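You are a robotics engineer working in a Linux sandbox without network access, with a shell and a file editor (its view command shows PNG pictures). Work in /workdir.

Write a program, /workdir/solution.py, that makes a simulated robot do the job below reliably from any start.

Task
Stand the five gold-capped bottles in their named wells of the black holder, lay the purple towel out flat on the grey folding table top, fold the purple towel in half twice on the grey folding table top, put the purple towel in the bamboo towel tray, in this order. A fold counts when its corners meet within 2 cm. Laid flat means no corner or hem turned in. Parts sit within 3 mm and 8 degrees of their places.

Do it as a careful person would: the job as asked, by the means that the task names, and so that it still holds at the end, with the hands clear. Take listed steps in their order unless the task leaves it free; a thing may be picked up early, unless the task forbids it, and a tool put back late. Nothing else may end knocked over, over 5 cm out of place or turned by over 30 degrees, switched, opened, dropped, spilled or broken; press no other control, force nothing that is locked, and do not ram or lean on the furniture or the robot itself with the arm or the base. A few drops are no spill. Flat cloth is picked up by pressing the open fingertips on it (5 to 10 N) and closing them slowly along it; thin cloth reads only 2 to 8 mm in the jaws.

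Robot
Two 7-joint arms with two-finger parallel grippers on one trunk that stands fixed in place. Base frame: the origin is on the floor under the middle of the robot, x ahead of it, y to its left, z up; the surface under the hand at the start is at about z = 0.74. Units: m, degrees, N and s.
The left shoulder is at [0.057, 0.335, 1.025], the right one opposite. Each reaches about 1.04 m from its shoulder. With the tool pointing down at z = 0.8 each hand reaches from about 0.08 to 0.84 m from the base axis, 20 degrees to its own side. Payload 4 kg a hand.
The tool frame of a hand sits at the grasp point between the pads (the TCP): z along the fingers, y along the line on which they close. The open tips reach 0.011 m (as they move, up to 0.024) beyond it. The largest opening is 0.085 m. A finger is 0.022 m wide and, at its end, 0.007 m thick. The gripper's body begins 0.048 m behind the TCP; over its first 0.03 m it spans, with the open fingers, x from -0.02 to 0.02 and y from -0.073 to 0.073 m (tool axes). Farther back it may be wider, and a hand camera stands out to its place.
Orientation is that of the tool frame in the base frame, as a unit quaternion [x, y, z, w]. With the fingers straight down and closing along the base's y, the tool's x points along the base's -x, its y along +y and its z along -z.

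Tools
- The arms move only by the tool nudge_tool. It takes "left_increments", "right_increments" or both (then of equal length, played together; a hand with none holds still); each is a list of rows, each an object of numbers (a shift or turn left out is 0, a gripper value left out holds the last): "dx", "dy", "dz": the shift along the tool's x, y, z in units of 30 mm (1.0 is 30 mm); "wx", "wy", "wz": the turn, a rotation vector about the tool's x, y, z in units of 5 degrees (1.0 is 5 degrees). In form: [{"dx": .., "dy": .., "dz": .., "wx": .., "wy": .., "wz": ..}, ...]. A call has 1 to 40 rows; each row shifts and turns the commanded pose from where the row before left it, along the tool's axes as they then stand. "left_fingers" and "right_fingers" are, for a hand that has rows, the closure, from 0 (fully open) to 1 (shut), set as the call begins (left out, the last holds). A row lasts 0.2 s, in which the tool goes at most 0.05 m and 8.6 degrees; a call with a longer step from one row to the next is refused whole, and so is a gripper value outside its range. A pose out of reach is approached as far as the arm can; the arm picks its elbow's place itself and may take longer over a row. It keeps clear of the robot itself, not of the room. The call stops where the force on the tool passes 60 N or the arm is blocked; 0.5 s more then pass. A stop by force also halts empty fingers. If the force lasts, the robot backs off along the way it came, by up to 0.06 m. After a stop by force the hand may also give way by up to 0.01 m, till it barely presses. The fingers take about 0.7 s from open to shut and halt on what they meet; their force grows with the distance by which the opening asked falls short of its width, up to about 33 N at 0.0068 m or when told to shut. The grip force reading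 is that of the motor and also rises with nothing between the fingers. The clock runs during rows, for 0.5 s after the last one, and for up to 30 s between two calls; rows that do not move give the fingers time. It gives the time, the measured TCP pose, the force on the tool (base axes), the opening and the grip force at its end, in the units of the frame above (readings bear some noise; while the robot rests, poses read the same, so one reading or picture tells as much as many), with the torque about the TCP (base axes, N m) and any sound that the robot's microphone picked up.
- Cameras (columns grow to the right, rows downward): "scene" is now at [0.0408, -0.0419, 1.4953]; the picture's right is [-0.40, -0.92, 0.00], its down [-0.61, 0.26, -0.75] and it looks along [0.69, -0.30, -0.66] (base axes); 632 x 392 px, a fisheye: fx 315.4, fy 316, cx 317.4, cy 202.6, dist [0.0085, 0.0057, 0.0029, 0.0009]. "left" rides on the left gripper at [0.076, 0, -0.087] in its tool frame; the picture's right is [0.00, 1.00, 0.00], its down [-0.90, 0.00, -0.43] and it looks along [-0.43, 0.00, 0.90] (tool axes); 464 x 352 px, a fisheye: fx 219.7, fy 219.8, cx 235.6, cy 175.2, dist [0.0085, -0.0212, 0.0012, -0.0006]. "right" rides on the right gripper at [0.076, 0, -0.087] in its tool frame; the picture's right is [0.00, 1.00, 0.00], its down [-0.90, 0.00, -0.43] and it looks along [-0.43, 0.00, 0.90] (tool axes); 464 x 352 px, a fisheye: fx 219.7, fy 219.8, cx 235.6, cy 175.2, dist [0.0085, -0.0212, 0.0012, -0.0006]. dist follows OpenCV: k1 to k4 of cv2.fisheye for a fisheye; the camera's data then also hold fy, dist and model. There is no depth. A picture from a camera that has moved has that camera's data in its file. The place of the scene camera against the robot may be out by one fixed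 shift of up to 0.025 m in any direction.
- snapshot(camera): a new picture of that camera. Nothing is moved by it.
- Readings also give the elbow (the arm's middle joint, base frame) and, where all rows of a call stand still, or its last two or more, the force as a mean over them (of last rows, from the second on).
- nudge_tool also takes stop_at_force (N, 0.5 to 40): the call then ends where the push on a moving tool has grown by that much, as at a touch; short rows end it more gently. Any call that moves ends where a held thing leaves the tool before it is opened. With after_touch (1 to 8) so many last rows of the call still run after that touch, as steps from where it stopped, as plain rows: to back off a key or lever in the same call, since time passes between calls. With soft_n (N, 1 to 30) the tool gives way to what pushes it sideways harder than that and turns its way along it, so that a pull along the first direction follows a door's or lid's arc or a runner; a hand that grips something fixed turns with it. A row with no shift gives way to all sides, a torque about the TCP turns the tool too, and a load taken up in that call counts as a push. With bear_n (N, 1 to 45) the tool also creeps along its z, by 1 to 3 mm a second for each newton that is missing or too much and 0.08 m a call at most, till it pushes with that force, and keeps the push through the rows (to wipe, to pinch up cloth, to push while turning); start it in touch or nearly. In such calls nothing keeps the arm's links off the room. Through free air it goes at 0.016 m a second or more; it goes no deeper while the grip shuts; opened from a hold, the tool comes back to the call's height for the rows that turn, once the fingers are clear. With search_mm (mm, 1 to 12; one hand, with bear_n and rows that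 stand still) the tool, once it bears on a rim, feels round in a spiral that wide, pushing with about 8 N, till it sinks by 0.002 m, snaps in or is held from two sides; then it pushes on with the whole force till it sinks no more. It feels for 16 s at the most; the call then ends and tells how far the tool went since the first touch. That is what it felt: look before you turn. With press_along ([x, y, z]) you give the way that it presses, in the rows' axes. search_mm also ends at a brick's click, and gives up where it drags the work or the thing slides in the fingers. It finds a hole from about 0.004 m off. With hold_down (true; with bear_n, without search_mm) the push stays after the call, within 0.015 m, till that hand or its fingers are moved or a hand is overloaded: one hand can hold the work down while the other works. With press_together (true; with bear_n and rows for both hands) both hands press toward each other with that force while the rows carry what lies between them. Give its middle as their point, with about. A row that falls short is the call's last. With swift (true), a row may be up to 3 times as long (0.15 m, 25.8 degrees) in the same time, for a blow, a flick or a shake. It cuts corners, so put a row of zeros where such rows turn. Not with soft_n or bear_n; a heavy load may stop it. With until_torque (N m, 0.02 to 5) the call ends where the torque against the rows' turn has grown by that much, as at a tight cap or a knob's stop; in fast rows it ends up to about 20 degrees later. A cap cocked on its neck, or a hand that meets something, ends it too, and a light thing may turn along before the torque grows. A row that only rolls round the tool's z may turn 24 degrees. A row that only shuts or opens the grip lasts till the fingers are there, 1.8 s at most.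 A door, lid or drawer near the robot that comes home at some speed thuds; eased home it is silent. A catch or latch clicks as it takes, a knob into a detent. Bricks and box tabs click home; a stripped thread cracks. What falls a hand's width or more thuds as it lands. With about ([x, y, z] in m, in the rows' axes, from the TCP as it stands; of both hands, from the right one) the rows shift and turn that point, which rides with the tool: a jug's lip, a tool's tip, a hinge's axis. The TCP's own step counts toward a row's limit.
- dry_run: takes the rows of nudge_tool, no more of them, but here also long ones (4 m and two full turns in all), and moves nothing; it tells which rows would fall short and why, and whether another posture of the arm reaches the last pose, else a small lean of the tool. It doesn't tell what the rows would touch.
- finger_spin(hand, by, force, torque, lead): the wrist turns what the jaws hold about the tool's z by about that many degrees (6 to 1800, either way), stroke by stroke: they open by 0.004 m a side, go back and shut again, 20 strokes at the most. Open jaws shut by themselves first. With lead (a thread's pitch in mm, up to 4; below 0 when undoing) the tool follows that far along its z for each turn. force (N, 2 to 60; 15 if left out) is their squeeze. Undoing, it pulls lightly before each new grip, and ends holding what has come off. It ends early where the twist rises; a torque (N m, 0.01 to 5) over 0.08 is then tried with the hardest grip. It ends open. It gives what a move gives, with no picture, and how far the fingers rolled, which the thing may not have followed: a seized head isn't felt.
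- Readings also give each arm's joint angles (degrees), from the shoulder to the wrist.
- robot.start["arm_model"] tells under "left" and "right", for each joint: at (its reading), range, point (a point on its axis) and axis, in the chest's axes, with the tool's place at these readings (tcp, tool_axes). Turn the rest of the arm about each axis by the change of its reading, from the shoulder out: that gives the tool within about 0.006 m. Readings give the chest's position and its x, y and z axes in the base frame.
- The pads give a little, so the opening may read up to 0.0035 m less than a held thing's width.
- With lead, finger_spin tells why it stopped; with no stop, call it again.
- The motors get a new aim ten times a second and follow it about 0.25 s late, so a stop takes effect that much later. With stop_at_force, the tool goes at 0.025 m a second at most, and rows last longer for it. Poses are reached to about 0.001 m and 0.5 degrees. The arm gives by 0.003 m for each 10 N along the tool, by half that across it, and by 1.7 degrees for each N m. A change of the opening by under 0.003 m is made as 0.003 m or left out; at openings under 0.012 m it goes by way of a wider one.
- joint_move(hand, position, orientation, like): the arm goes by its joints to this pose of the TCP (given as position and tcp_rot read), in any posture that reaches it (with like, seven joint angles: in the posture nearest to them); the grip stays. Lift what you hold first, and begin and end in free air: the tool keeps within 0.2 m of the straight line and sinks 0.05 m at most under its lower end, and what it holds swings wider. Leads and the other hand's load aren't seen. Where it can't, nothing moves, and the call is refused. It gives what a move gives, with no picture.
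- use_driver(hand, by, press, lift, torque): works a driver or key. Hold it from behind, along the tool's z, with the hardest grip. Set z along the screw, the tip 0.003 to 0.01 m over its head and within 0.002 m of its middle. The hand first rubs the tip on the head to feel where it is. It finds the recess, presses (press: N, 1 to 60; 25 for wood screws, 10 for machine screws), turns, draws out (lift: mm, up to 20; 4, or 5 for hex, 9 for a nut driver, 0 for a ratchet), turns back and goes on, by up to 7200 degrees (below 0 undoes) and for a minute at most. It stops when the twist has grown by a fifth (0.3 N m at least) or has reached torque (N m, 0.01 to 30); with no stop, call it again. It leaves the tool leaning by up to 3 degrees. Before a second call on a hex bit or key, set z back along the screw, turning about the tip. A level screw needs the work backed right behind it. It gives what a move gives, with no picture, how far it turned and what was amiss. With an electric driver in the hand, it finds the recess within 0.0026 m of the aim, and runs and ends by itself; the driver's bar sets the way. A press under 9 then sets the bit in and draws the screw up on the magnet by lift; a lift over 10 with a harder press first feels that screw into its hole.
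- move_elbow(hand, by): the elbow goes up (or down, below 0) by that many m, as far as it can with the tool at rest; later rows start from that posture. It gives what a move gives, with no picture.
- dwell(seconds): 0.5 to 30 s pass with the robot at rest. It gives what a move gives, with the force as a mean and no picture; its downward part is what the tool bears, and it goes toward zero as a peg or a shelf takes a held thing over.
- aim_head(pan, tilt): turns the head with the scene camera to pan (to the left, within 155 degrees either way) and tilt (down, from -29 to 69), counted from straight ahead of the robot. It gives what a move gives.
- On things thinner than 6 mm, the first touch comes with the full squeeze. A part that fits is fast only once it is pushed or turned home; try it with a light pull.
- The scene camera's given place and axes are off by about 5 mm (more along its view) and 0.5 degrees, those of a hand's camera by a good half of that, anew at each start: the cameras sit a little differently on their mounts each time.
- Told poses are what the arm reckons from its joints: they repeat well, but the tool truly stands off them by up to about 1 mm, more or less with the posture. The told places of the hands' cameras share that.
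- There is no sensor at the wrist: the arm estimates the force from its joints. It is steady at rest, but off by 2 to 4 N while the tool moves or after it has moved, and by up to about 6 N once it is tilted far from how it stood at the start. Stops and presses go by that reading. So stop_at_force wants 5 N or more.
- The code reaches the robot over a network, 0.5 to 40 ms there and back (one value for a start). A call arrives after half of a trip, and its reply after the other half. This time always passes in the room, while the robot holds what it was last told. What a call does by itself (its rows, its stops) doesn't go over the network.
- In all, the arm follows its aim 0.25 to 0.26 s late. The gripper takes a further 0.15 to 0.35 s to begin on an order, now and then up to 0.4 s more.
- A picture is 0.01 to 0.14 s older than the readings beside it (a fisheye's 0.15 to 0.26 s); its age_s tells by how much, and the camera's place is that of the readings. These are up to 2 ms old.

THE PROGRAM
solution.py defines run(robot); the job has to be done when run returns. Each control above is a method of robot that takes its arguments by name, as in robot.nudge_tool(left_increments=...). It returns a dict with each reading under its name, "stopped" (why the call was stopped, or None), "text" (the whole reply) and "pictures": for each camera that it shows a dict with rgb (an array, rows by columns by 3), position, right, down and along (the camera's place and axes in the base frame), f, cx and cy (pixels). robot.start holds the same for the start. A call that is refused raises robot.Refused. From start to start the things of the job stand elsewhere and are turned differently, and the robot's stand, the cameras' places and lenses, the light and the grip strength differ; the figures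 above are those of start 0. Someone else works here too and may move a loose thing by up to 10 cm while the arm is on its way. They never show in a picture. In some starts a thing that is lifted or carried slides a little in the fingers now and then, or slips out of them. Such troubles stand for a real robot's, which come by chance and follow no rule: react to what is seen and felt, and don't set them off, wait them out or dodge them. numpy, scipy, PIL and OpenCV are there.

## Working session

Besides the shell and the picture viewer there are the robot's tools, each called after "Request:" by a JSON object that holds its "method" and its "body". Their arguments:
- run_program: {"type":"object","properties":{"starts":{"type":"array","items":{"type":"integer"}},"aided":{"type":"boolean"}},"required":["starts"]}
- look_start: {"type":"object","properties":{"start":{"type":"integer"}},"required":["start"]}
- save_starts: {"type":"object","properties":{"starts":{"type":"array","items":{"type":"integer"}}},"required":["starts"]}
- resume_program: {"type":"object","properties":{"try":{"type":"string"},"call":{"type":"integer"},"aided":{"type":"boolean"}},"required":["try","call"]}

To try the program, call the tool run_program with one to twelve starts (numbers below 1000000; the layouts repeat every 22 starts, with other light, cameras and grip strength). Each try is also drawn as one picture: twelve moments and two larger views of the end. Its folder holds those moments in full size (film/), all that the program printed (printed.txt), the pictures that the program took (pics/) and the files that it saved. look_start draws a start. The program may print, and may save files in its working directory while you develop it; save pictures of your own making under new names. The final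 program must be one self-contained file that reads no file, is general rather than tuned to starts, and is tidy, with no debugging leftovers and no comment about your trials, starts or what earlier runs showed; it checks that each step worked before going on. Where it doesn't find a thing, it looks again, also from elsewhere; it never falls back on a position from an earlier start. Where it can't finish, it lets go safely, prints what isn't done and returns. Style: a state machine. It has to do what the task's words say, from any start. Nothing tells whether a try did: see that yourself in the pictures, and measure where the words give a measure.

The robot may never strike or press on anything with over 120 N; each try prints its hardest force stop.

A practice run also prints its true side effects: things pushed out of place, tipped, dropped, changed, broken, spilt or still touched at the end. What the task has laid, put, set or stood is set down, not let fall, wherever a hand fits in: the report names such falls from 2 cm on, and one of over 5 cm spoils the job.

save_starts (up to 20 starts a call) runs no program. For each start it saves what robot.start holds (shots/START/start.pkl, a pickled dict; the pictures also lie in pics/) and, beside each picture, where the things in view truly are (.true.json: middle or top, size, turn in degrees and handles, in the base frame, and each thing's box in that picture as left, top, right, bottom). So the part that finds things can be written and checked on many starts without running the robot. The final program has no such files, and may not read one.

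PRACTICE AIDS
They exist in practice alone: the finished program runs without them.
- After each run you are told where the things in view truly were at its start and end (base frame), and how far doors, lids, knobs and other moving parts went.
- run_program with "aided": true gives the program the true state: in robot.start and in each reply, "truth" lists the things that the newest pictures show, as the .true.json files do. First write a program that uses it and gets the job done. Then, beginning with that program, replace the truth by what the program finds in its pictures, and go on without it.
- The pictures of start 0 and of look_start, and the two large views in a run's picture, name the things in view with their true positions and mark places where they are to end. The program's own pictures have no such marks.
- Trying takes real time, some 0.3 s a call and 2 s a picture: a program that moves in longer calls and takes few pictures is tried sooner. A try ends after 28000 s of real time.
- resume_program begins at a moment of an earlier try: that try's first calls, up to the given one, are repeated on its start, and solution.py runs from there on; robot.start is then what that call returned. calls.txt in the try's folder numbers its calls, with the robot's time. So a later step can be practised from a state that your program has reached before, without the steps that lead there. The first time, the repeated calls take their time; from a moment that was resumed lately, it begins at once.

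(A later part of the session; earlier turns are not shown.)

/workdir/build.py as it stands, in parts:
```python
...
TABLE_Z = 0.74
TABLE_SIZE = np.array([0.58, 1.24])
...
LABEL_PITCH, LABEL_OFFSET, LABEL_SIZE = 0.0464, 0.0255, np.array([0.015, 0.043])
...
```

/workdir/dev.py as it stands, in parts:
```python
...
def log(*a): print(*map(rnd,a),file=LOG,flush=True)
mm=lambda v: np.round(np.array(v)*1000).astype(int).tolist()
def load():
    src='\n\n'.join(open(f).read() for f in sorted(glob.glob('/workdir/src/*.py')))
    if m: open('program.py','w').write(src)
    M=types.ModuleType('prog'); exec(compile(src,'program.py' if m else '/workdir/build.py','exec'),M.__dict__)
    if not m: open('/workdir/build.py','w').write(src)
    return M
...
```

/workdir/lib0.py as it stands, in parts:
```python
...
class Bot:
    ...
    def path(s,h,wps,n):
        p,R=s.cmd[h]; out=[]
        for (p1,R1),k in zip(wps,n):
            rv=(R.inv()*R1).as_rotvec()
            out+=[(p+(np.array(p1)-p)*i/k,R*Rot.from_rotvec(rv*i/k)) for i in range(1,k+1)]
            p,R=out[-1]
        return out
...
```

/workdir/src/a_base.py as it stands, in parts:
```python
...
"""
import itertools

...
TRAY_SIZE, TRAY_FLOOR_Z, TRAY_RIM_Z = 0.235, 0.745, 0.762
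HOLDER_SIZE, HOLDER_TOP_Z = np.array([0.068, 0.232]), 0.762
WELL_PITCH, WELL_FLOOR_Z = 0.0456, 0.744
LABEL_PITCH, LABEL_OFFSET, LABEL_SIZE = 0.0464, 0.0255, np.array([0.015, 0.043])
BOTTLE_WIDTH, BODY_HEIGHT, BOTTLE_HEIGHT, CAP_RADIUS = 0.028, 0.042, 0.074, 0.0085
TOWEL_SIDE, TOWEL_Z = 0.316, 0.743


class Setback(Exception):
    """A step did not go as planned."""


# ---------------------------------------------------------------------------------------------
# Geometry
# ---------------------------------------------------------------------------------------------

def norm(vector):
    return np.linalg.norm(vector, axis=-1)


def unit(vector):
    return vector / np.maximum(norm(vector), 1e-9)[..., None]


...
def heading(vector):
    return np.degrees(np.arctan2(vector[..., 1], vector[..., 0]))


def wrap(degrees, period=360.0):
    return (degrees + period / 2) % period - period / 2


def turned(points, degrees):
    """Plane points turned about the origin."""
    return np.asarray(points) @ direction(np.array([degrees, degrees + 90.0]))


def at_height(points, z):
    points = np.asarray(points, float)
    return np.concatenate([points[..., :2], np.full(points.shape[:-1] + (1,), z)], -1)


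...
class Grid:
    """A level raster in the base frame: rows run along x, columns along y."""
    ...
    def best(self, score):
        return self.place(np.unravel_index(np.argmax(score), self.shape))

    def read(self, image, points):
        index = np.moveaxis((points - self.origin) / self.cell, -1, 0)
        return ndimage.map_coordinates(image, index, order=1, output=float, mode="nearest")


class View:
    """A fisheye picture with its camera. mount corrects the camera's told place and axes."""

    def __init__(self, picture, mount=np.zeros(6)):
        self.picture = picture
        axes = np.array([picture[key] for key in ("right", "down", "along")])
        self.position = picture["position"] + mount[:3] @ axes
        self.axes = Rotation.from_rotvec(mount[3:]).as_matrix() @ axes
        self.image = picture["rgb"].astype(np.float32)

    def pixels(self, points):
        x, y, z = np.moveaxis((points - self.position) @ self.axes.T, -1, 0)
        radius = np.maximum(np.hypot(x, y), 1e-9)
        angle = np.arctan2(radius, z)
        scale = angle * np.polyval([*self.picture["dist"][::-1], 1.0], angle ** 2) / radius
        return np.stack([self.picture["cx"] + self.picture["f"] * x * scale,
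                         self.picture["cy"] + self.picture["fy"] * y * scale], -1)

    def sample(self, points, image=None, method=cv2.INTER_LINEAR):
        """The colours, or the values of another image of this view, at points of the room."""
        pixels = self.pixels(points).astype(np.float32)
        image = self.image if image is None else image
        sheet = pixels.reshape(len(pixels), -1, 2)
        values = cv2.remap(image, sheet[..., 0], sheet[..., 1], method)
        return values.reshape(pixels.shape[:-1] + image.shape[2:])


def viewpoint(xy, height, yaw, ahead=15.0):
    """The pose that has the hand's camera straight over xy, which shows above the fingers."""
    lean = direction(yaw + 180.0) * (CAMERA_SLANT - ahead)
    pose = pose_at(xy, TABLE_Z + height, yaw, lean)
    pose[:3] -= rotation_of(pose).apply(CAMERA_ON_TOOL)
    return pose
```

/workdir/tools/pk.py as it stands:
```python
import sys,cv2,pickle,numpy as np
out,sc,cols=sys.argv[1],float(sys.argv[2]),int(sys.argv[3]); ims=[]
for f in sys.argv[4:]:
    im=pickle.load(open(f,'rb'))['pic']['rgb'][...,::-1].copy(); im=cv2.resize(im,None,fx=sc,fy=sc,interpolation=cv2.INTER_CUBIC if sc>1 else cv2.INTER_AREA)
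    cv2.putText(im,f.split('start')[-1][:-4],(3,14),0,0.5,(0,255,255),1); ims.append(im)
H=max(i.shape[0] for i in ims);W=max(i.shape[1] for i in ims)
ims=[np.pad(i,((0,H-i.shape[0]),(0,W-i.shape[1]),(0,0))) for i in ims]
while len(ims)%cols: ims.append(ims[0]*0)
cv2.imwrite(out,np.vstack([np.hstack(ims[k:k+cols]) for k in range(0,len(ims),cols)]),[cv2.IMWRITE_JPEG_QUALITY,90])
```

View /workdir/v/a.jpg

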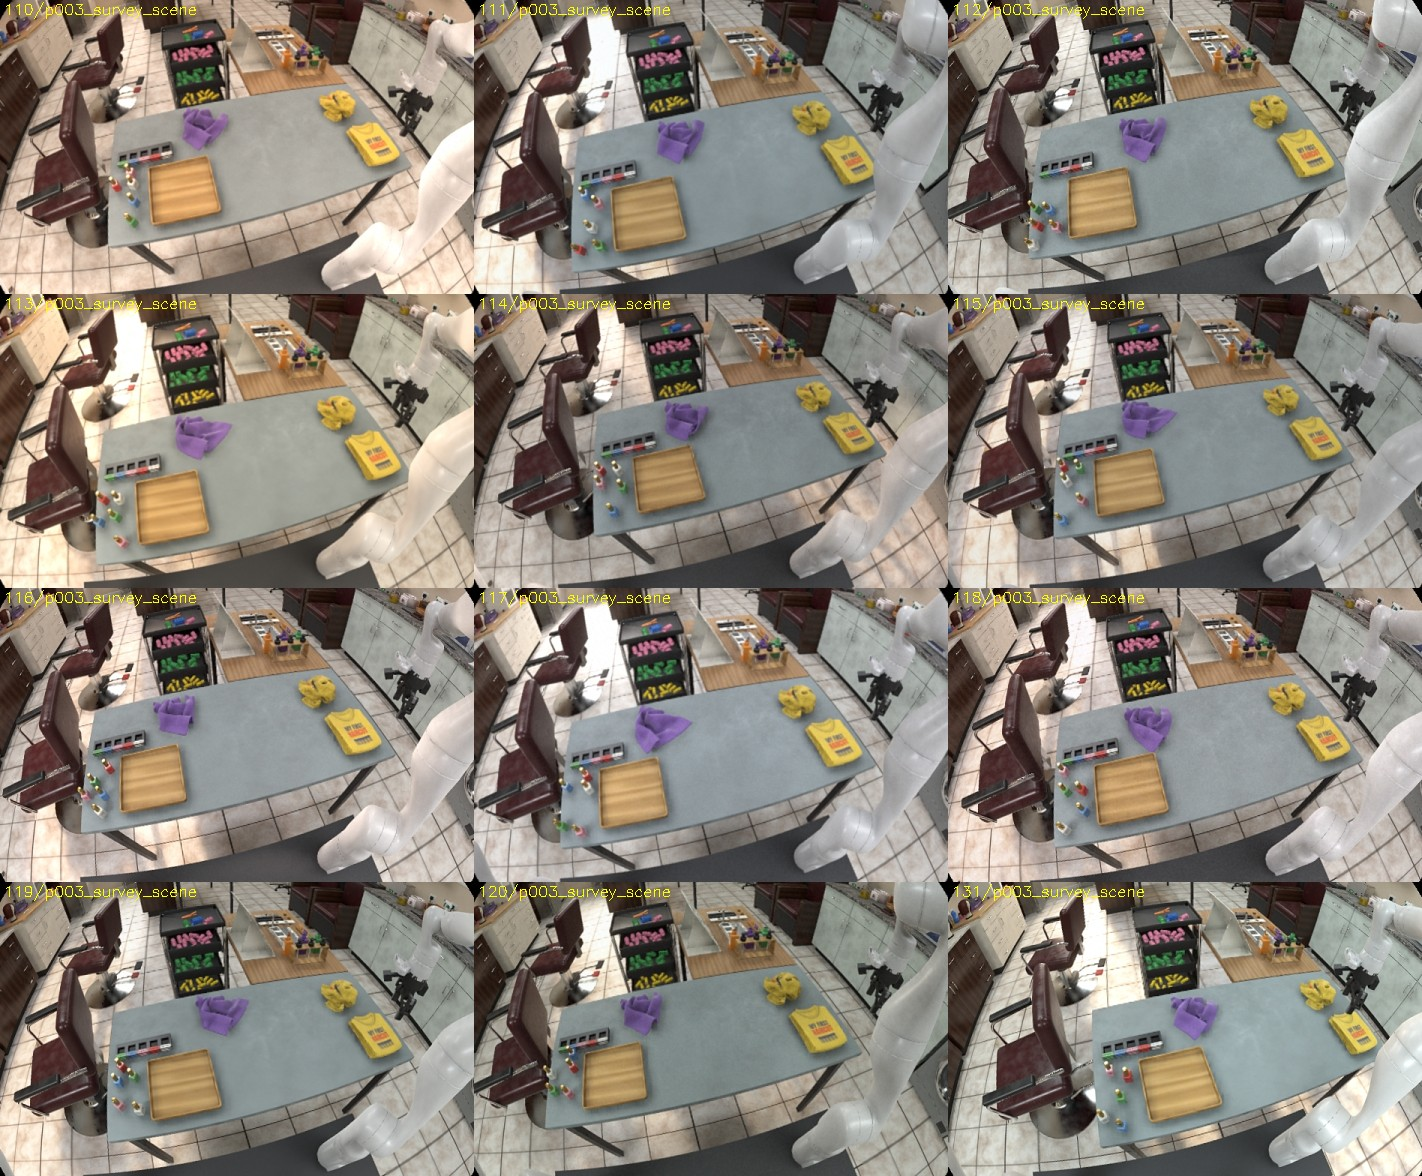

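View /workdir/v/b.jpg

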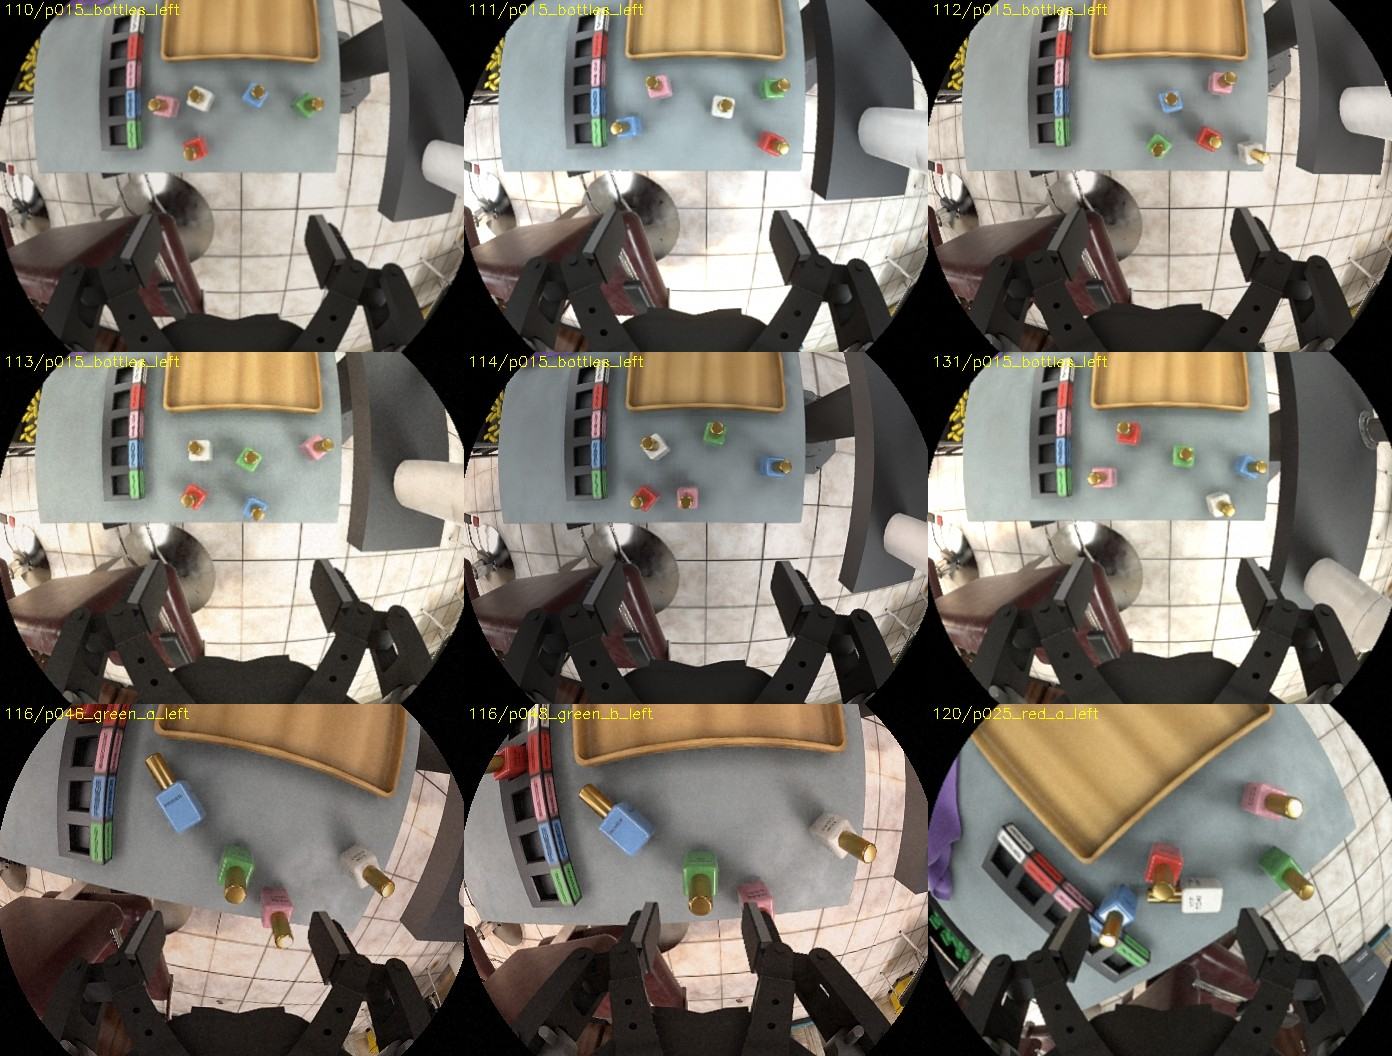

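```bash
cd /workdir && cat > tools/c1.py <<'E'
import sys; sys.path.insert(0,'/workdir')
from dev import *
M=load(); globals().update({k:v for k,v in M.__dict__.items() if not k.startswith('__')})
import collections
S=collections.defaultdict(list)
def tr(d,w): return next((t for t in d['truth'] if t['name'].startswith(w)),None)
def bal(v,T):
    g=Grid(T,TABLE_SIZE-0.06,0.01); c=v.sample(at_height(g.points,TABLE_Z)).reshape(-1,3)
    ok=(c.min(1)>70)&(c.max(1)<1.35*c.min(1)); m=np.median(c[ok],0); return m
for f in sorted(glob.glob('runs/023*/p*.pkl')):
    d=pickle.load(open(f,'rb')); v=View(d['pic']); T=np.array(tr(d,'grey')['top'][:2]); m=bal(v,T); tag=f.split('_')[-2]
    S['table_'+('scene' if 'scene' in f else 'hand')].append(m/128)
    if tag=='a' or tag=='b':
        n=f.split('_')[-3]; k=tr(d,n)
        if k['tilt']>5: continue
        c=np.array(k['centre']); to=unit((v.position-c)[:2])
        pts=np.array([[[*(c[:2]+to*0.014),z] for z in np.linspace(.75,.78,7)]]); S[n].append(np.median(v.sample(pts)[0],0)/m)
        pts=np.array([[[*(c[:2]+to*0.008),z] for z in np.linspace(.79,.805,7)]]); S['gold'].append(np.median(v.sample(pts)[0],0)/m)
    if tag in('hold180','hold0'):
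        for i,n in enumerate(['white','red','pink','blue','green']):
            g=Grid(T+[0.05-LABEL_OFFSET,0.472+(i-2)*LABEL_PITCH],(0.008,0.03),0.001); S['L'+n].append(np.percentile(v.sample(at_height(g.points,.762)).reshape(-1,3),60,axis=0)/m)
        g=Grid(T+[0.075,0.472],(0.006,0.2),0.002); S['holder'].append(np.median(v.sample(at_height(g.points,.762)).reshape(-1,3),0)/m)
    if tag in('survey','heap'):
        g=Grid(T+[-0.1,0.34],0.1,0.01); S['tray'+tag].append(np.median(v.sample(at_height(g.points,.745)).reshape(-1,3),0)/m)
        g=Grid(tr(d,'purple')['centre'],0.06,0.005); S['towel'+tag].append(np.median(v.sample(at_height(g.points,.78)).reshape(-1,3),0)/m)
for k,x in S.items():
    x=np.array(x); l=np.log(x+1e-3); f=np.c_[l[:,0]-l[:,1],l[:,2]-l[:,1],l.mean(1)]
    print(k.ljust(12),len(x),np.round(np.median(x,0),2),'lo',np.round(f.min(0),2),'med',np.round(np.median(f,0),2),'hi',np.round(f.max(0),2))
E
python tools/c1.py; python tools/pk.py v/b.jpg 1 3 runs/023_start11[035]/*white_[ab]*.pkl runs/023_start11[035]/*white_over*.pkl
```

```text
table_scene  12 [1.12 1.19 1.19] lo [-0.1  -0.06  0.03] med [-0.07  0.01  0.16] hi [0.02 0.03 0.25]
traysurvey   12 [1.34 1.02 0.68] lo [ 0.26 -0.45 -0.07] med [ 0.27 -0.43 -0.02] hi [ 0.28 -0.41  0.04]
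towelsurvey  12 [0.69 0.49 0.84] lo [ 0.3   0.47 -0.56] med [ 0.34  0.53 -0.42] hi [ 0.36  0.55 -0.36]
table_hand   230 [1.19 1.25 1.24] lo [-0.09 -0.05 -0.11] med [-0.05 -0.    0.21] hi [0.03 0.05 0.46]
Lwhite       24 [1.48 1.39 1.37] lo [ 0.05 -0.05  0.22] med [ 0.06 -0.04  0.35] hi [ 0.08 -0.    0.44]
Lred         24 [1.44 0.54 0.49] lo [ 0.8  -0.13 -0.46] med [ 0.99 -0.1  -0.31] hi [ 1.05 -0.07 -0.22]
Lpink        24 [1.49 1.1  1.16] lo [0.19 0.04 0.09] med [0.31 0.06 0.22] hi [0.38 0.07 0.32]
Lblue        24 [0.81 0.99 1.21] lo [-0.23  0.14 -0.3 ] med [-0.21  0.21 -0.02] hi [-0.17  0.25  0.11]
Lgreen       24 [0.93 1.28 0.84] lo [-0.37 -0.46 -0.17] med [-0.32 -0.42  0.  ] hi [-0.29 -0.38  0.05]
holder       24 [0.43 0.4  0.41] lo [ 0.04 -0.02 -0.96] med [ 0.06  0.01 -0.88] hi [ 0.08  0.03 -0.74]
trayheap     12 [1.43 1.1  0.78] lo [ 0.2  -0.38 -0.03] med [ 0.25 -0.34  0.07] hi [ 0.27 -0.29  0.18]
towelheap    12 [0.82 0.62 0.94] lo [ 0.27  0.4  -0.34] med [ 0.29  0.43 -0.25] hi [ 0.3   0.45 -0.12]
white        24 [1.   0.96 0.91] lo [ 0.02 -0.08 -0.29] med [ 0.05 -0.05 -0.04] hi [ 0.08 -0.02  0.18]
gold         120 [0.81 0.6  0.35] lo [ 0.   -0.99 -0.91] med [ 0.23 -0.56 -0.62] hi [ 0.63 -0.29 -0.09]
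red          24 [0.87 0.48 0.46] lo [ 0.5  -0.09 -0.76] med [ 0.58 -0.03 -0.55] hi [ 0.8  -0.   -0.38]
pink         24 [0.92 0.69 0.73] lo [ 0.22  0.02 -0.44] med [ 0.3   0.04 -0.26] hi [ 0.37  0.07 -0.08]
blue         24 [0.57 0.68 0.84] lo [-0.25  0.17 -0.47] med [-0.19  0.21 -0.37] hi [-0.13  0.27 -0.18]
green        24 [0.57 0.72 0.55] lo [-0.3  -0.4  -0.68] med [-0.24 -0.27 -0.49] hi [-0.2  -0.19 -0.39]
```

View /workdir/v/b.jpg

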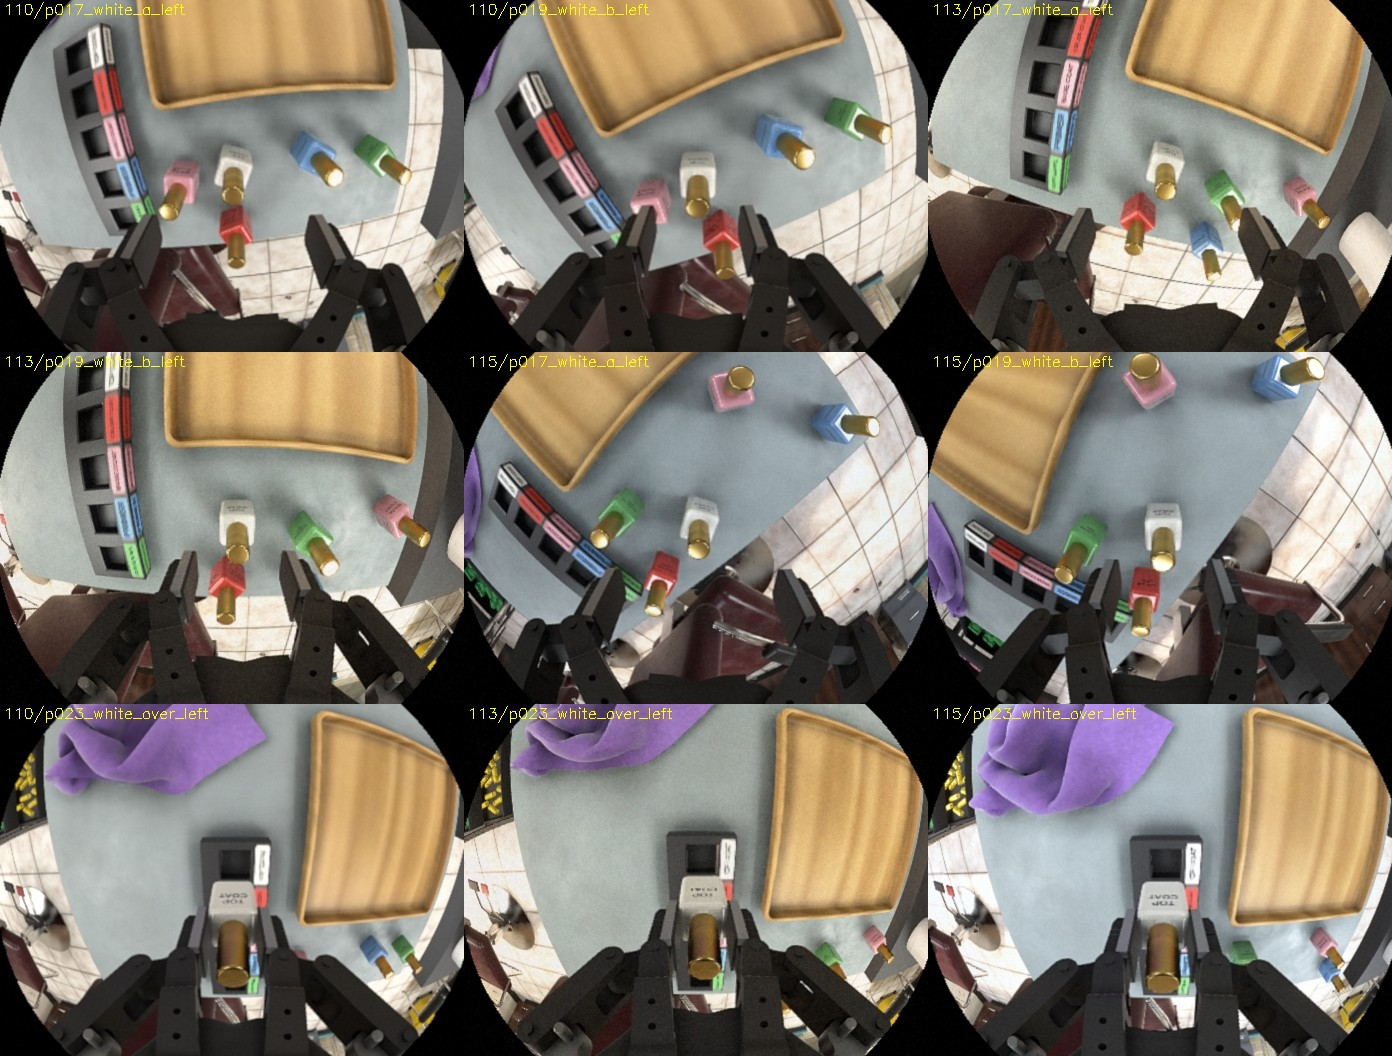

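```bash
cd /workdir && python - <<'E'
s=open('src/a_base.py').read()
i=s.index('class View:'); j=s.index('def viewpoint')
new='''class Box:
    """A level rectangle."""

    def __init__(self, centre, yaw, size):
        self.centre, self.yaw, self.size = np.array(centre[:2]), yaw, np.broadcast_to(size, 2)

    def place(self, local):
        return self.centre + turned(local, self.yaw)

    def local(self, points):
        return turned(points[..., :2] - self.centre, -self.yaw)

    def distance(self, points):
        """How far points lie outside; negative within."""
        return (abs(self.local(points)) - self.size / 2).max(-1)

    def corners(self):
        return self.place(SQUARE * self.size)


class View:
    """A fisheye picture with its camera. mount corrects the camera's told place and axes."""

    def __init__(self, picture, mount=np.zeros(6)):
        self.picture = picture
        axes = np.array([picture[key] for key in ("right", "down", "along")])
        self.position = picture["position"] + mount[:3] @ axes
        self.axes = Rotation.from_rotvec(mount[3:]).as_matrix() @ axes
        self.image = picture["rgb"]

    def rays(self, points):
        """The directions of points of the room, in the camera's axes."""
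        return unit((points - self.position) @ self.axes.T)

    def hits(self, rays, z):
        """Where rays meet the level z."""
        along = rays @ self.axes
        reach = (z - self.position[2]) / np.minimum(along[..., 2], -1e-3)
        return self.position[:2] + along[..., :2] * reach[..., None]

    def pixels(self, points):
        x, y, z = np.moveaxis(self.rays(points), -1, 0)
        radius = np.maximum(np.hypot(x, y), 1e-9)
        angle = np.arctan2(radius, z)
        scale = angle * np.polyval([*self.picture["dist"][::-1], 1.0], angle ** 2) / radius
        return np.stack([self.picture["cx"] + self.picture["f"] * x * scale,
                         self.picture["cy"] + self.picture["fy"] * y * scale], -1)

    def pixel_rays(self):
        """The ray of every pixel; the slight distortion is left out."""
        rows, columns = np.indices(self.image.shape[:2])
        plane = np.stack([(columns - self.picture["cx"]) / self.picture["f"],
                          (rows - self.picture["cy"]) / self.picture["fy"]], -1)
        angle = norm(plane)[..., None]
        return np.concatenate([unit(plane) * np.sin(angle), np.cos(angle)], -1)

    def sample(self, image, points, z):
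        """The values that an image of this view has at a sheet of points on the level z."""
        pixels = self.pixels(at_height(points, z)).astype(np.float32)
        return cv2.remap(image.astype(np.float32), pixels[..., 0], pixels[..., 1], cv2.INTER_CUBIC)

    def balance(self, table):
        """Express brightness and tint relative to the table top, whatever the light."""
        spots = table.place(Grid((0, 0), table.size - 0.06, 0.01).points)
        colours = self.sample(self.image, spots, TABLE_Z).reshape(-1, 3)
        grey = (colours.min(1) > 60) & (colours.max(1) < 1.35 * colours.min(1))
        reference = np.median(colours[grey], 0) if grey.sum() > 30 else np.full(3, 150.0)
        self.colour = self.image / reference
        logs = np.log(self.colour + 0.03)
        self.brightness = logs.mean(-1)
        self.tint = logs[..., [0, 2]] - logs[..., [1]]
        return self

    def likeness(self, tint, hue_range=25.0):
        """0 at the table's tint and at other hues, 1 at the given tint."""
        same_hue = abs(wrap(heading(self.tint) - heading(tint))) < hue_range
        return np.where(same_hue, self.tint @ tint / (tint @ tint), 0.0)


'''
s=s[:i]+new+s[j:]
s=s.replace('''WELL_PITCH, WELL_FLOOR_Z = 0.0456, 0.744''','''WELL_PITCH, WELL_FLOOR_Z = 0.0456, 0.747''')
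s=s.replace('''LABEL_PITCH, LABEL_OFFSET, LABEL_SIZE = 0.0464, 0.0255, np.array([0.015, 0.043])''','''LABEL_WIDTH = 0.016''')
s=s.replace('''TOWEL_SIDE, TOWEL_Z = 0.316, 0.743
''','''TOWEL_SIDE, TOWEL_Z = 0.316, 0.743

# Tints, as the logarithms of red and of blue over green, relative to the table top
BOTTLE_TINTS = {"white": np.array([0.05, -0.05]), "red": np.array([0.75, -0.05]),
                "pink": np.array([0.29, 0.04]), "blue": np.array([-0.19, 0.2]),
                "green": np.array([-0.26, -0.31])}
GOLD, BAMBOO, PURPLE = np.array([0.2, -0.5]), np.array([0.25, -0.37]), np.array([0.28, 0.42])

SQUARE = np.array([[0.5, 0.5], [-0.5, 0.5], [-0.5, -0.5], [0.5, -0.5]])
''')
s=s.replace('''    return np.concatenate([points[..., :2], np.full(points.shape[:-1] + (1,), z)], -1)''','''    return np.concatenate([points[..., :2], np.broadcast_to(z, points.shape[:-1])[..., None]], -1)''')
open('src/a_base.py','w').write(s)
E
cat > src/b_things.py <<'E'
# ---------------------------------------------------------------------------------------------
# Finding the table, the tray and the holder
# ---------------------------------------------------------------------------------------------

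def match_box(grid, signal, size, yaws, band):
    """The box whose inner rim stands out most from its surroundings, and by how much."""
    patch = Grid((0, 0), (2 * int(norm(np.broadcast_to(size, 2) / 2 + band) / grid.cell) + 1) * grid.cell,
                 grid.cell)
    found = []
    for yaw in yaws:
        distance = Box((0, 0), yaw, size).distance(patch.points)
        inside, outside = (distance <= 0) & (distance > -band), (distance > 0) & (distance < band)
        score = cv2.filter2D(signal.astype(np.float32), -1,
                             inside / inside.sum() - outside / outside.sum(),
                             borderType=cv2.BORDER_CONSTANT)
        found.append((Box(grid.best(score), yaw, size), score.max()))
    return max(found, key=lambda match: match[1])


def find_table(view):
    """The top is bluer than the floor and the furniture round it."""
    grid = Grid((0.65, 0.0), (1.5, 2.8), 0.01)
    colours = view.sample(view.image, grid.points, TABLE_Z).clip(0) + 10
    blueness = np.log(colours[..., 2] / colours[..., 0]).clip(-0.25, 0.1)
    signal = np.where(colours.min(-1) > 85, blueness + 0.25, 0.0)
    table, contrast = match_box(grid, signal, TABLE_SIZE, np.arange(-8, 9, 2), 0.05)
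    return table if contrast > 0.08 else None


def find_tray(view, table):
    grid = Grid(table.centre, table.size + 0.04, 0.003)
    wood = (view.likeness(BAMBOO, 16) > 0.55) & (view.likeness(BAMBOO, 16) < 2.2)
    signal = view.sample(wood, grid.points, TRAY_RIM_Z) * (table.distance(grid.points) < 0.01)
    tray, contrast = match_box(grid, signal, TRAY_SIZE, np.arange(-45, 45, 3), 0.03)
    return tray if contrast > 0.5 else None


def darkness(view):
    return (1.0 - view.colour.max(-1)).clip(0.0, 0.6)


def find_holder(view, table):
    """The holder roughly, turned so that its labels lie toward its own -x."""
    grid = Grid(table.centre, table.size, 0.003)
    seen = view.sample(view.image.max(-1) > 12, grid.points, HOLDER_TOP_Z) > 0.5
    signal = view.sample(darkness(view), grid.points, HOLDER_TOP_Z) * seen
    signal *= table.distance(view.hits(view.rays(at_height(grid.points, HOLDER_TOP_Z)), TABLE_Z)) < 0
    size = HOLDER_SIZE - (LABEL_WIDTH, 0)
    dark, contrast = match_box(grid, signal, size, np.arange(-90, 90, 3), 0.012)
    if contrast < 0.12:
        return None
    options = [Box(dark.place((-side * LABEL_WIDTH / 2, 0)), dark.yaw + 90 * (1 - side), HOLDER_SIZE)
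               for side in (1, -1)]
    return max(options, key=lambda holder: norm(label_tints(view, holder)).sum())


def well_centre(holder, index):
    return holder.place((0.0, (index - 2) * WELL_PITCH))


def label_tints(view, holder):
    patch = Grid(((LABEL_WIDTH - HOLDER_SIZE[0]) / 2, 0), (0.008, 0.028), 0.002).points
    spots = [well_centre(holder, index) + turned(patch, holder.yaw) for index in range(5)]
    return np.array([np.median(view.sample(view.tint, spot, HOLDER_TOP_Z), (0, 1)) for spot in spots])


def read_labels(view, holder):
    """The index of each bottle's well, or None where the labels' colours do not fit."""
    misfit = norm(np.array(list(BOTTLE_TINTS.values()))[:, None] - label_tints(view, holder))
    bottles, wells = optimize.linear_sum_assignment(misfit)
    return dict(zip(BOTTLE_TINTS, wells)) if np.median(misfit[bottles, wells]) < 0.2 else None


def holder_edges(view, holder, reach):
    """Rays to the rim of the holder's dark part, with their levels and the model's sides."""
    near, far, end = LABEL_WIDTH - HOLDER_SIZE[0] / 2, HOLDER_SIZE[0] / 2, HOLDER_SIZE[1] / 2
    lengthwise, across = np.linspace(-0.11, 0.11, 45), np.linspace(-0.011, 0.029, 21)
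    sides = [((1, 0), far, lengthwise), ((-1, 0), -near, lengthwise),
             ((0, 1), end, across), ((0, -1), end, across)]
    offsets = np.arange(-reach, reach, 0.00025)
    signal, found = darkness(view), []
    for normal, distance, along in sides:
        normal = np.array(normal, float)
        wall_shows = holder.local(view.position) @ normal > distance and normal[0] >= 0
        z = TABLE_Z if wall_shows else HOLDER_TOP_Z
        local = along[:, None, None] * abs(normal[::-1]) + (distance + offsets)[:, None] * normal
        points = holder.place(local)
        fall = -ndimage.gaussian_filter1d(view.sample(signal, points, z), 3, order=1)
        for row, index in enumerate(fall.argmax(1)):
            if fall[row, index] > 0.008 and 0 < index < len(offsets) - 1:
                found.append([*view.rays(at_height(points[row, index], z)), z, *normal, distance])
    return np.array(found).reshape(-1, 7)


def fit_holder(views, holder, mount, calibrate=False):
    """The holder's exact place, and with calibrate the camera's mount. None where it isn't there."""
    for reach in (0.009, 0.004, 0.0025):
        edges = [holder_edges(place_camera(view, mount), holder, reach) for view in views]

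        def misfit(values):
            box = Box(values[:2], np.degrees(values[2]), HOLDER_SIZE)
            change = values[3:] if calibrate else mount
            gaps = [(box.local(View(view.picture, change).hits(edge[:, :3], edge[:, 3]))
                     * edge[:, 4:6]).sum(1) - edge[:, 6] for view, edge in zip(views, edges)]
            return np.concatenate(gaps + [values[3:] * 0.03])

        if min(map(len, edges)) < 40:
            return None, mount
        guess = [*holder.centre, np.radians(holder.yaw), *(mount if calibrate else ())]
        fit = optimize.least_squares(misfit, guess, loss="cauchy", f_scale=reach / 5, x_scale=0.001)
        holder = Box(fit.x[:2], np.degrees(fit.x[2]), HOLDER_SIZE)
        mount = fit.x[3:] if calibrate else mount
    fits = np.sum(abs(fit.fun) < 0.001) > 55 * len(views)
    return (holder if fits else None), mount


def place_camera(view, mount):
    """The same view with another correction of the camera's mount."""
    moved = copy.copy(view)
    View.__init__(moved, view.picture, mount)
    return moved
E
sed -i 's/^import itertools/import copy\nimport itertools/' src/a_base.py
cat > tools/off.py <<'E'
import sys; sys.path.insert(0,'/workdir')
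from dev import *
M=load(); globals().update({k:v for k,v in M.__dict__.items() if not k.startswith('__')})
def tr(d,w): return next((t for t in d['truth'] if t['name'].startswith(w)),None)
def ld(pat): return pickle.load(open(sorted(glob.glob(pat))[0],'rb'))
E
cat > tools/t1.py <<'E'
from off import *
mounts={}
for run in sorted(glob.glob('runs/023*')):
    t0=time.time()
    d=ld(run+'/*survey*'); v=View(d['pic']); T=np.array(tr(d,'grey')['top'][:2])
    table=find_table(v); v.balance(table); tray=find_tray(v,table); h=find_holder(v,table)
    out=[run[-3:],'T',mm(table.centre-T),table.yaw,'tray',mm(tray.centre-T-[-.14,.34]),tray.yaw,'h',mm(h.centre-T-[.05,.472]),h.yaw]
    vs=[View(ld(run+f'/*hold{y}_*')['pic']).balance(table) for y in (180,255,90,0)]
    h=find_holder(vs[0],table); out+=['|',mm(h.centre-T-[.05,.472]),h.yaw]
    h,mount=fit_holder(vs,h,np.zeros(6),True); mounts[run[-3:]]=mount
    out+=[np.round((h.centre-T-[.05,.472])*1000,1),round(h.yaw,2),np.round(mount[:3]*1000,1),np.round(np.degrees(mount[3:]),2),list(map(int,read_labels(vs[0],h).values())),round(time.time()-t0,1)]
    print(*out)
pickle.dump(mounts,open('v/mounts.pkl','wb'))
E
python tools/t1.py
```

```text
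110 T [-15, 15] 0 tray [-10, -4] 0 h [-1, -7] 0 | [-1, 2] 0 [ 0.5 -0.3] 1.25 [ 0.1 -2.4  0.1] [-0.09 -0.86  1.2 ] [0, 1, 2, 3, 4] 1.3
111 T [5, 225] 4 tray [7, -7] 0 h [66, 346] -87 | [1, 2] 0 [-0.1  0. ] 0.14 [2.5 1.1 0.6] [-0.27  0.28 -0.09] [0, 1, 2, 3, 4] 1.3
112 T [5, 235] 4 tray [16, 12] 0 h [66, 353] -87 | [1, 3] 0 [-0.5  0.7] 0.11 [ 3.1 -0.8 -0.9] [ 0.41 -0.02 -0.18] [0, 1, 2, 3, 4] 1.3
113 T [5, -15] 2 tray [7, 2] 0 h [16, -1] 0 | [1, -1] 0 [-0.1 -0.5] 0.09 [-2.6  0.3 -0.8] [ 0.17 -0.38 -0.03] [0, 1, 2, 3, 4] 1.4
114 T [5, -5] 2 tray [1, 6] 0 h [7, 6] 0 | [1, 3] 0 [-0.1  0.2] 0.32 [ 0.6 -0.2  1.5] [ 0.28 -0.24  0.2 ] [0, 1, 2, 3, 4] 1.3
115 T [-5, -5] 2 tray [3, 9] 0 h [12, 6] 0 | [0, 0] 0 [ 0.7 -0.8] 1.96 [ 0.9 -3.8  4.6] [ 0.21 -0.22  1.77] [0, 1, 2, 3, 4] 1.4
116 T [15, 235] 4 tray [17, 12] 0 h [26, 21] 0 | [2, 0] 0 [-1.   0.7] 0.58 [-0.9  1.1 -0.6] [ 0.18 -0.24  0.59] [0, 1, 2, 3, 4] 1.4
117 T [5, -25] 2 tray [1, -8] 0 h [7, -11] 0 | [-2, 1] 0 [-0.4  0.2] -0.45 [ 0.3 -2.  -1.7] [ 0.02  0.29 -0.64] [0, 1, 2, 3, 4] 1.4
118 T [-5, 235] 2 tray [0, 6] 0 h [-220, 191] -90 | [0, 3] 0 [-0.1 -0.1] -0.02 [ 1.6 -0.9 -2.1] [ 0.16 -0.18 -0.18] [0, 1, 2, 3, 4] 1.4
119 T [-15, 15] 0 tray [-7, 2] 0 h [-1, -1] 0 | [2, 2] 0 [ 0.1 -0.1] 0.14 [-2.2 -0.4 10.9] [ 0.01 -0.01  0.03] [0, 1, 2, 3, 4] 1.3
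120 T [5, 235] 4 tray [13, 6] 0 h [63, 353] -87 | [4, 0] 0 [-0.9  0.5] 2.02 [0.5 3.6 1.2] [-0.08 -0.48  1.86] [0, 1, 2, 3, 4] 1.3
131 T [-5, 215] 2 tray [3, -8] 0 h [15, -11] 0 | [3, -2] 0 [ 0.1 -0.2] -0.17 [-0.3  2.2 -1.3] [-0.02  0.1  -0.2 ] [0, 1, 2, 3, 4] 1.3
```

```bash
cd /workdir && cat > tools/t2.py <<'E'
from off import *
ims=[]
for run in ['111','116','118','131']:
    d=ld(f'runs/023_start{run}/*survey*'); v=View(d['pic'])
    grid = Grid((0.65, 0.0), (1.5, 2.8), 0.01)
    c = v.sample(v.image, grid.points, TABLE_Z).clip(0) + 10
    b = np.log(c[..., 2] / c[..., 0]); g=np.log(c[..., 1] / c[..., 0])
    ims.append(np.hstack([(c-10)[::-1,::-1,::-1],np.dstack([(b[::-1,::-1]+.3)/.5*255]*3),np.dstack([(g[::-1,::-1]+.2)/.3*255]*3)]).clip(0,255).astype(np.uint8))
cv2.imwrite('v/a.jpg',cv2.resize(np.vstack(ims),None,fx=1.5,fy=1.5))
E
python tools/t2.py
```

```text
(no output)
```

View /workdir/v/a.jpg

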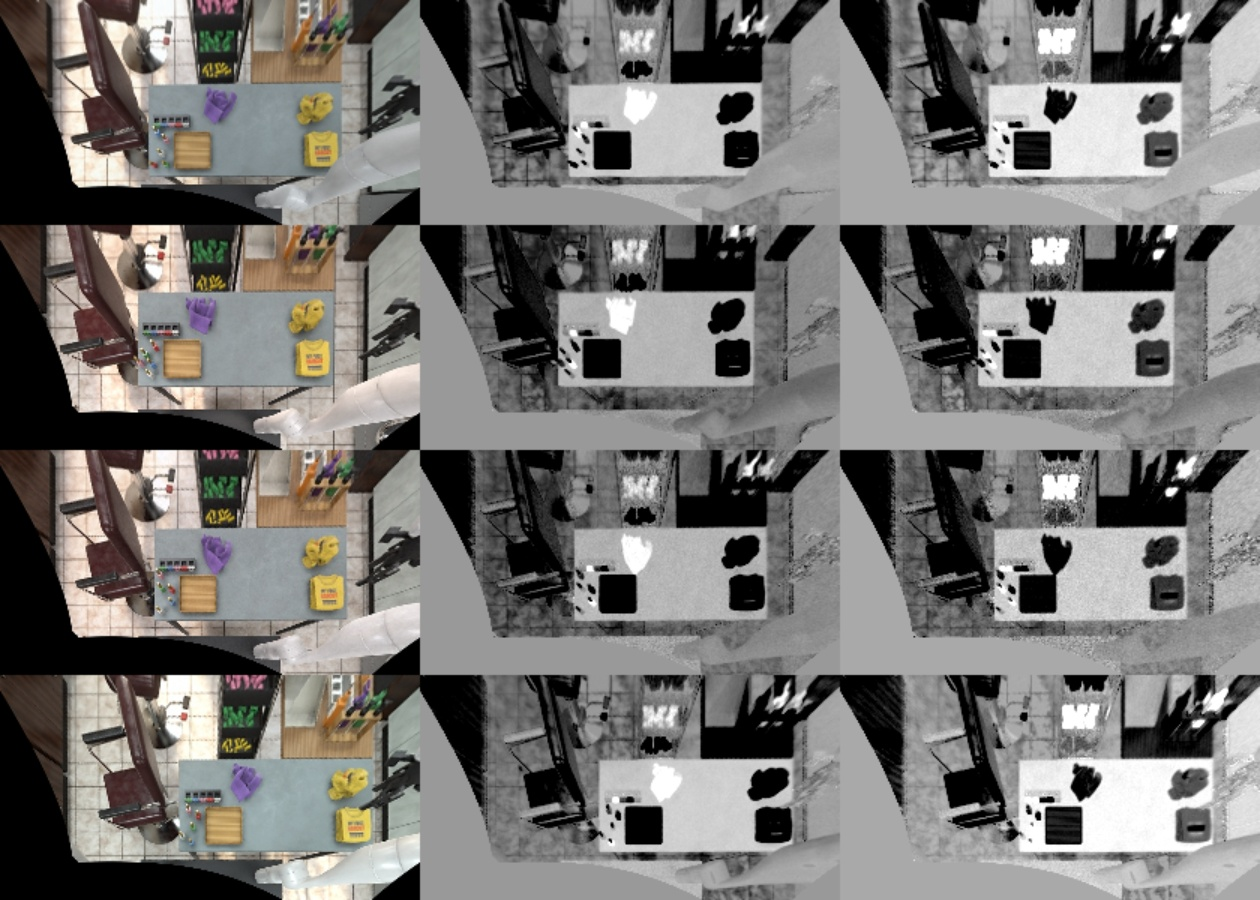

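```bash
cd /workdir && python - <<'E'
s=open('src/b_things.py').read()
i=s.index('def find_table'); j=s.index('def find_tray')
s=s[:i]+'''def find_table(view):
    """The top is the large area of even grey in front of the robot."""
    view.balance(Box((0.6, -0.2), 0.0, (0.4, 0.7)))
    grid = Grid((0.65, 0.0), (1.5, 2.8), 0.008)
    grey = view.sample(view.like_table(), grid.points, TABLE_Z) > 0.5
    signal = ndimage.binary_fill_holes(ndimage.binary_closing(grey, iterations=2))
    table, contrast = match_box(grid, signal, TABLE_SIZE, np.arange(-8, 9), 0.04)
    return table if contrast > 0.5 else None


'''+s[j:]
open('src/b_things.py','w').write(s)
s=open('src/a_base.py').read()
s=s.replace('''    def likeness(self''','''    def like_table(self):
        tint = cv2.GaussianBlur(self.tint, (0, 0), 1.0)
        return (norm(tint) < 0.045) & (abs(self.brightness) < 0.45)

    def likeness(self''')
open('src/a_base.py','w').write(s)
s=open('tools/t1.py').read()
s=s.replace("for y in (180,255,90,0)]","for y in (180,255,90,0)]+[View(ld(run+f'/*_{y}_*')['pic']).balance(table) for y in ('bottles',)]")
open('tools/t1.py','w').write(s)
E
python tools/t1.py
```

```text
110 T [-22, 2] 0 tray [-8, -5] 0 h [1, -8] 0 | [-2, 4] 0 [0.6 0.2] -2.19 [ 2.4 -2.4 -0.1] [-0.06  0.66 -1.97] [0, 1, 2, 3, 4] 1.4
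111 T [6, 8] 0 tray [8, -5] 0 h [14, -8] 0 | [-1, 1] 0 [-0.   0.1] -1.97 [3.  1.4 0.5] [-0.31  0.97 -2.11] [0, 1, 2, 3, 4] 1.3
112 T [28, -18] 0 tray [15, 11] 0 h [24, 2] 0 | [0, 5] 0 [-0.5  0.8] -2.19 [ 5.  -0.2 -1.2] [ 0.32  1.11 -2.26] [0, 1, 2, 3, 4] 1.3
113 T [-2, -24] 0 tray [9, 2] 0 h [15, -4] 0 | [0, -1] 0 [-0.1 -0.5] -0.22 [-2.4  0.3 -0.8] [ 0.16 -0.23 -0.31] [0, 1, 2, 3, 4] 1.3
114 T [2, 12] 0 tray [1, 5] 0 h [7, 5] 0 | [1, 2] 0 [-0.1  0.3] -0.28 [ 1.1 -0.1  1.4] [ 0.27  0.05 -0.33] [0, 1, 2, 3, 4] 1.3
115 T [-6, 18] 0 tray [2, 8] 0 h [11, 8] 0 | [-1, -1] 0 [0.8 0.1] -2.09 [ 2.5 -3.7  4.3] [ 0.2   1.23 -2.02] [0, 1, 2, 3, 4] 1.4
116 T [10, -34] 0 tray [15, 10] 0 h [27, -14] 0 | [0, -8] 0 [-1.   0.7] 0.1 [-0.9  1.  -0.7] [ 0.2  -0.12  0.13] [0, 1, 2, 3, 4] 1.3
117 T [-4, -26] 0 tray [1, -6] 0 h [7, -12] 0 | [-2, 0] 0 [-0.4  0.2] -0.27 [ 0.4 -2.  -1.7] [ 0.04  0.27 -0.47] [0, 1, 2, 3, 4] 1.3
118 T [-4, 18] 0 tray [-2, 8] 0 h [7, 5] 0 | [1, 2] 0 [-0.1 -0. ] 0.32 [ 1.8 -0.8 -2.1] [ 0.13 -0.2   0.15] [0, 1, 2, 3, 4] 1.4
119 T [-12, 10] 0 tray [-7, 3] 0 h [-1, 0] 0 | [2, 0] 0 [ 0.1 -0.1] 0.01 [-2.3 -0.4 10.9] [ 0.02  0.01 -0.1 ] [0, 1, 2, 3, 4] 1.4
120 T [18, -28] 0 tray [14, 7] 0 h [23, -11] 0 | [2, -2] 0 [-0.9  0.7] 0.07 [0.6 3.5 1.1] [-0.03  0.1  -0.02] [0, 1, 2, 3, 4] 1.4
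131 T [6, 8] 0 tray [8, -8] 0 h [14, -11] 0 | [2, -2] 0 [ 0.1 -0.3] -0.15 [-0.5  1.9 -1.3] [ 0.07  0.03 -0.2 ] [0, 1, 2, 3, 4] 1.3
```

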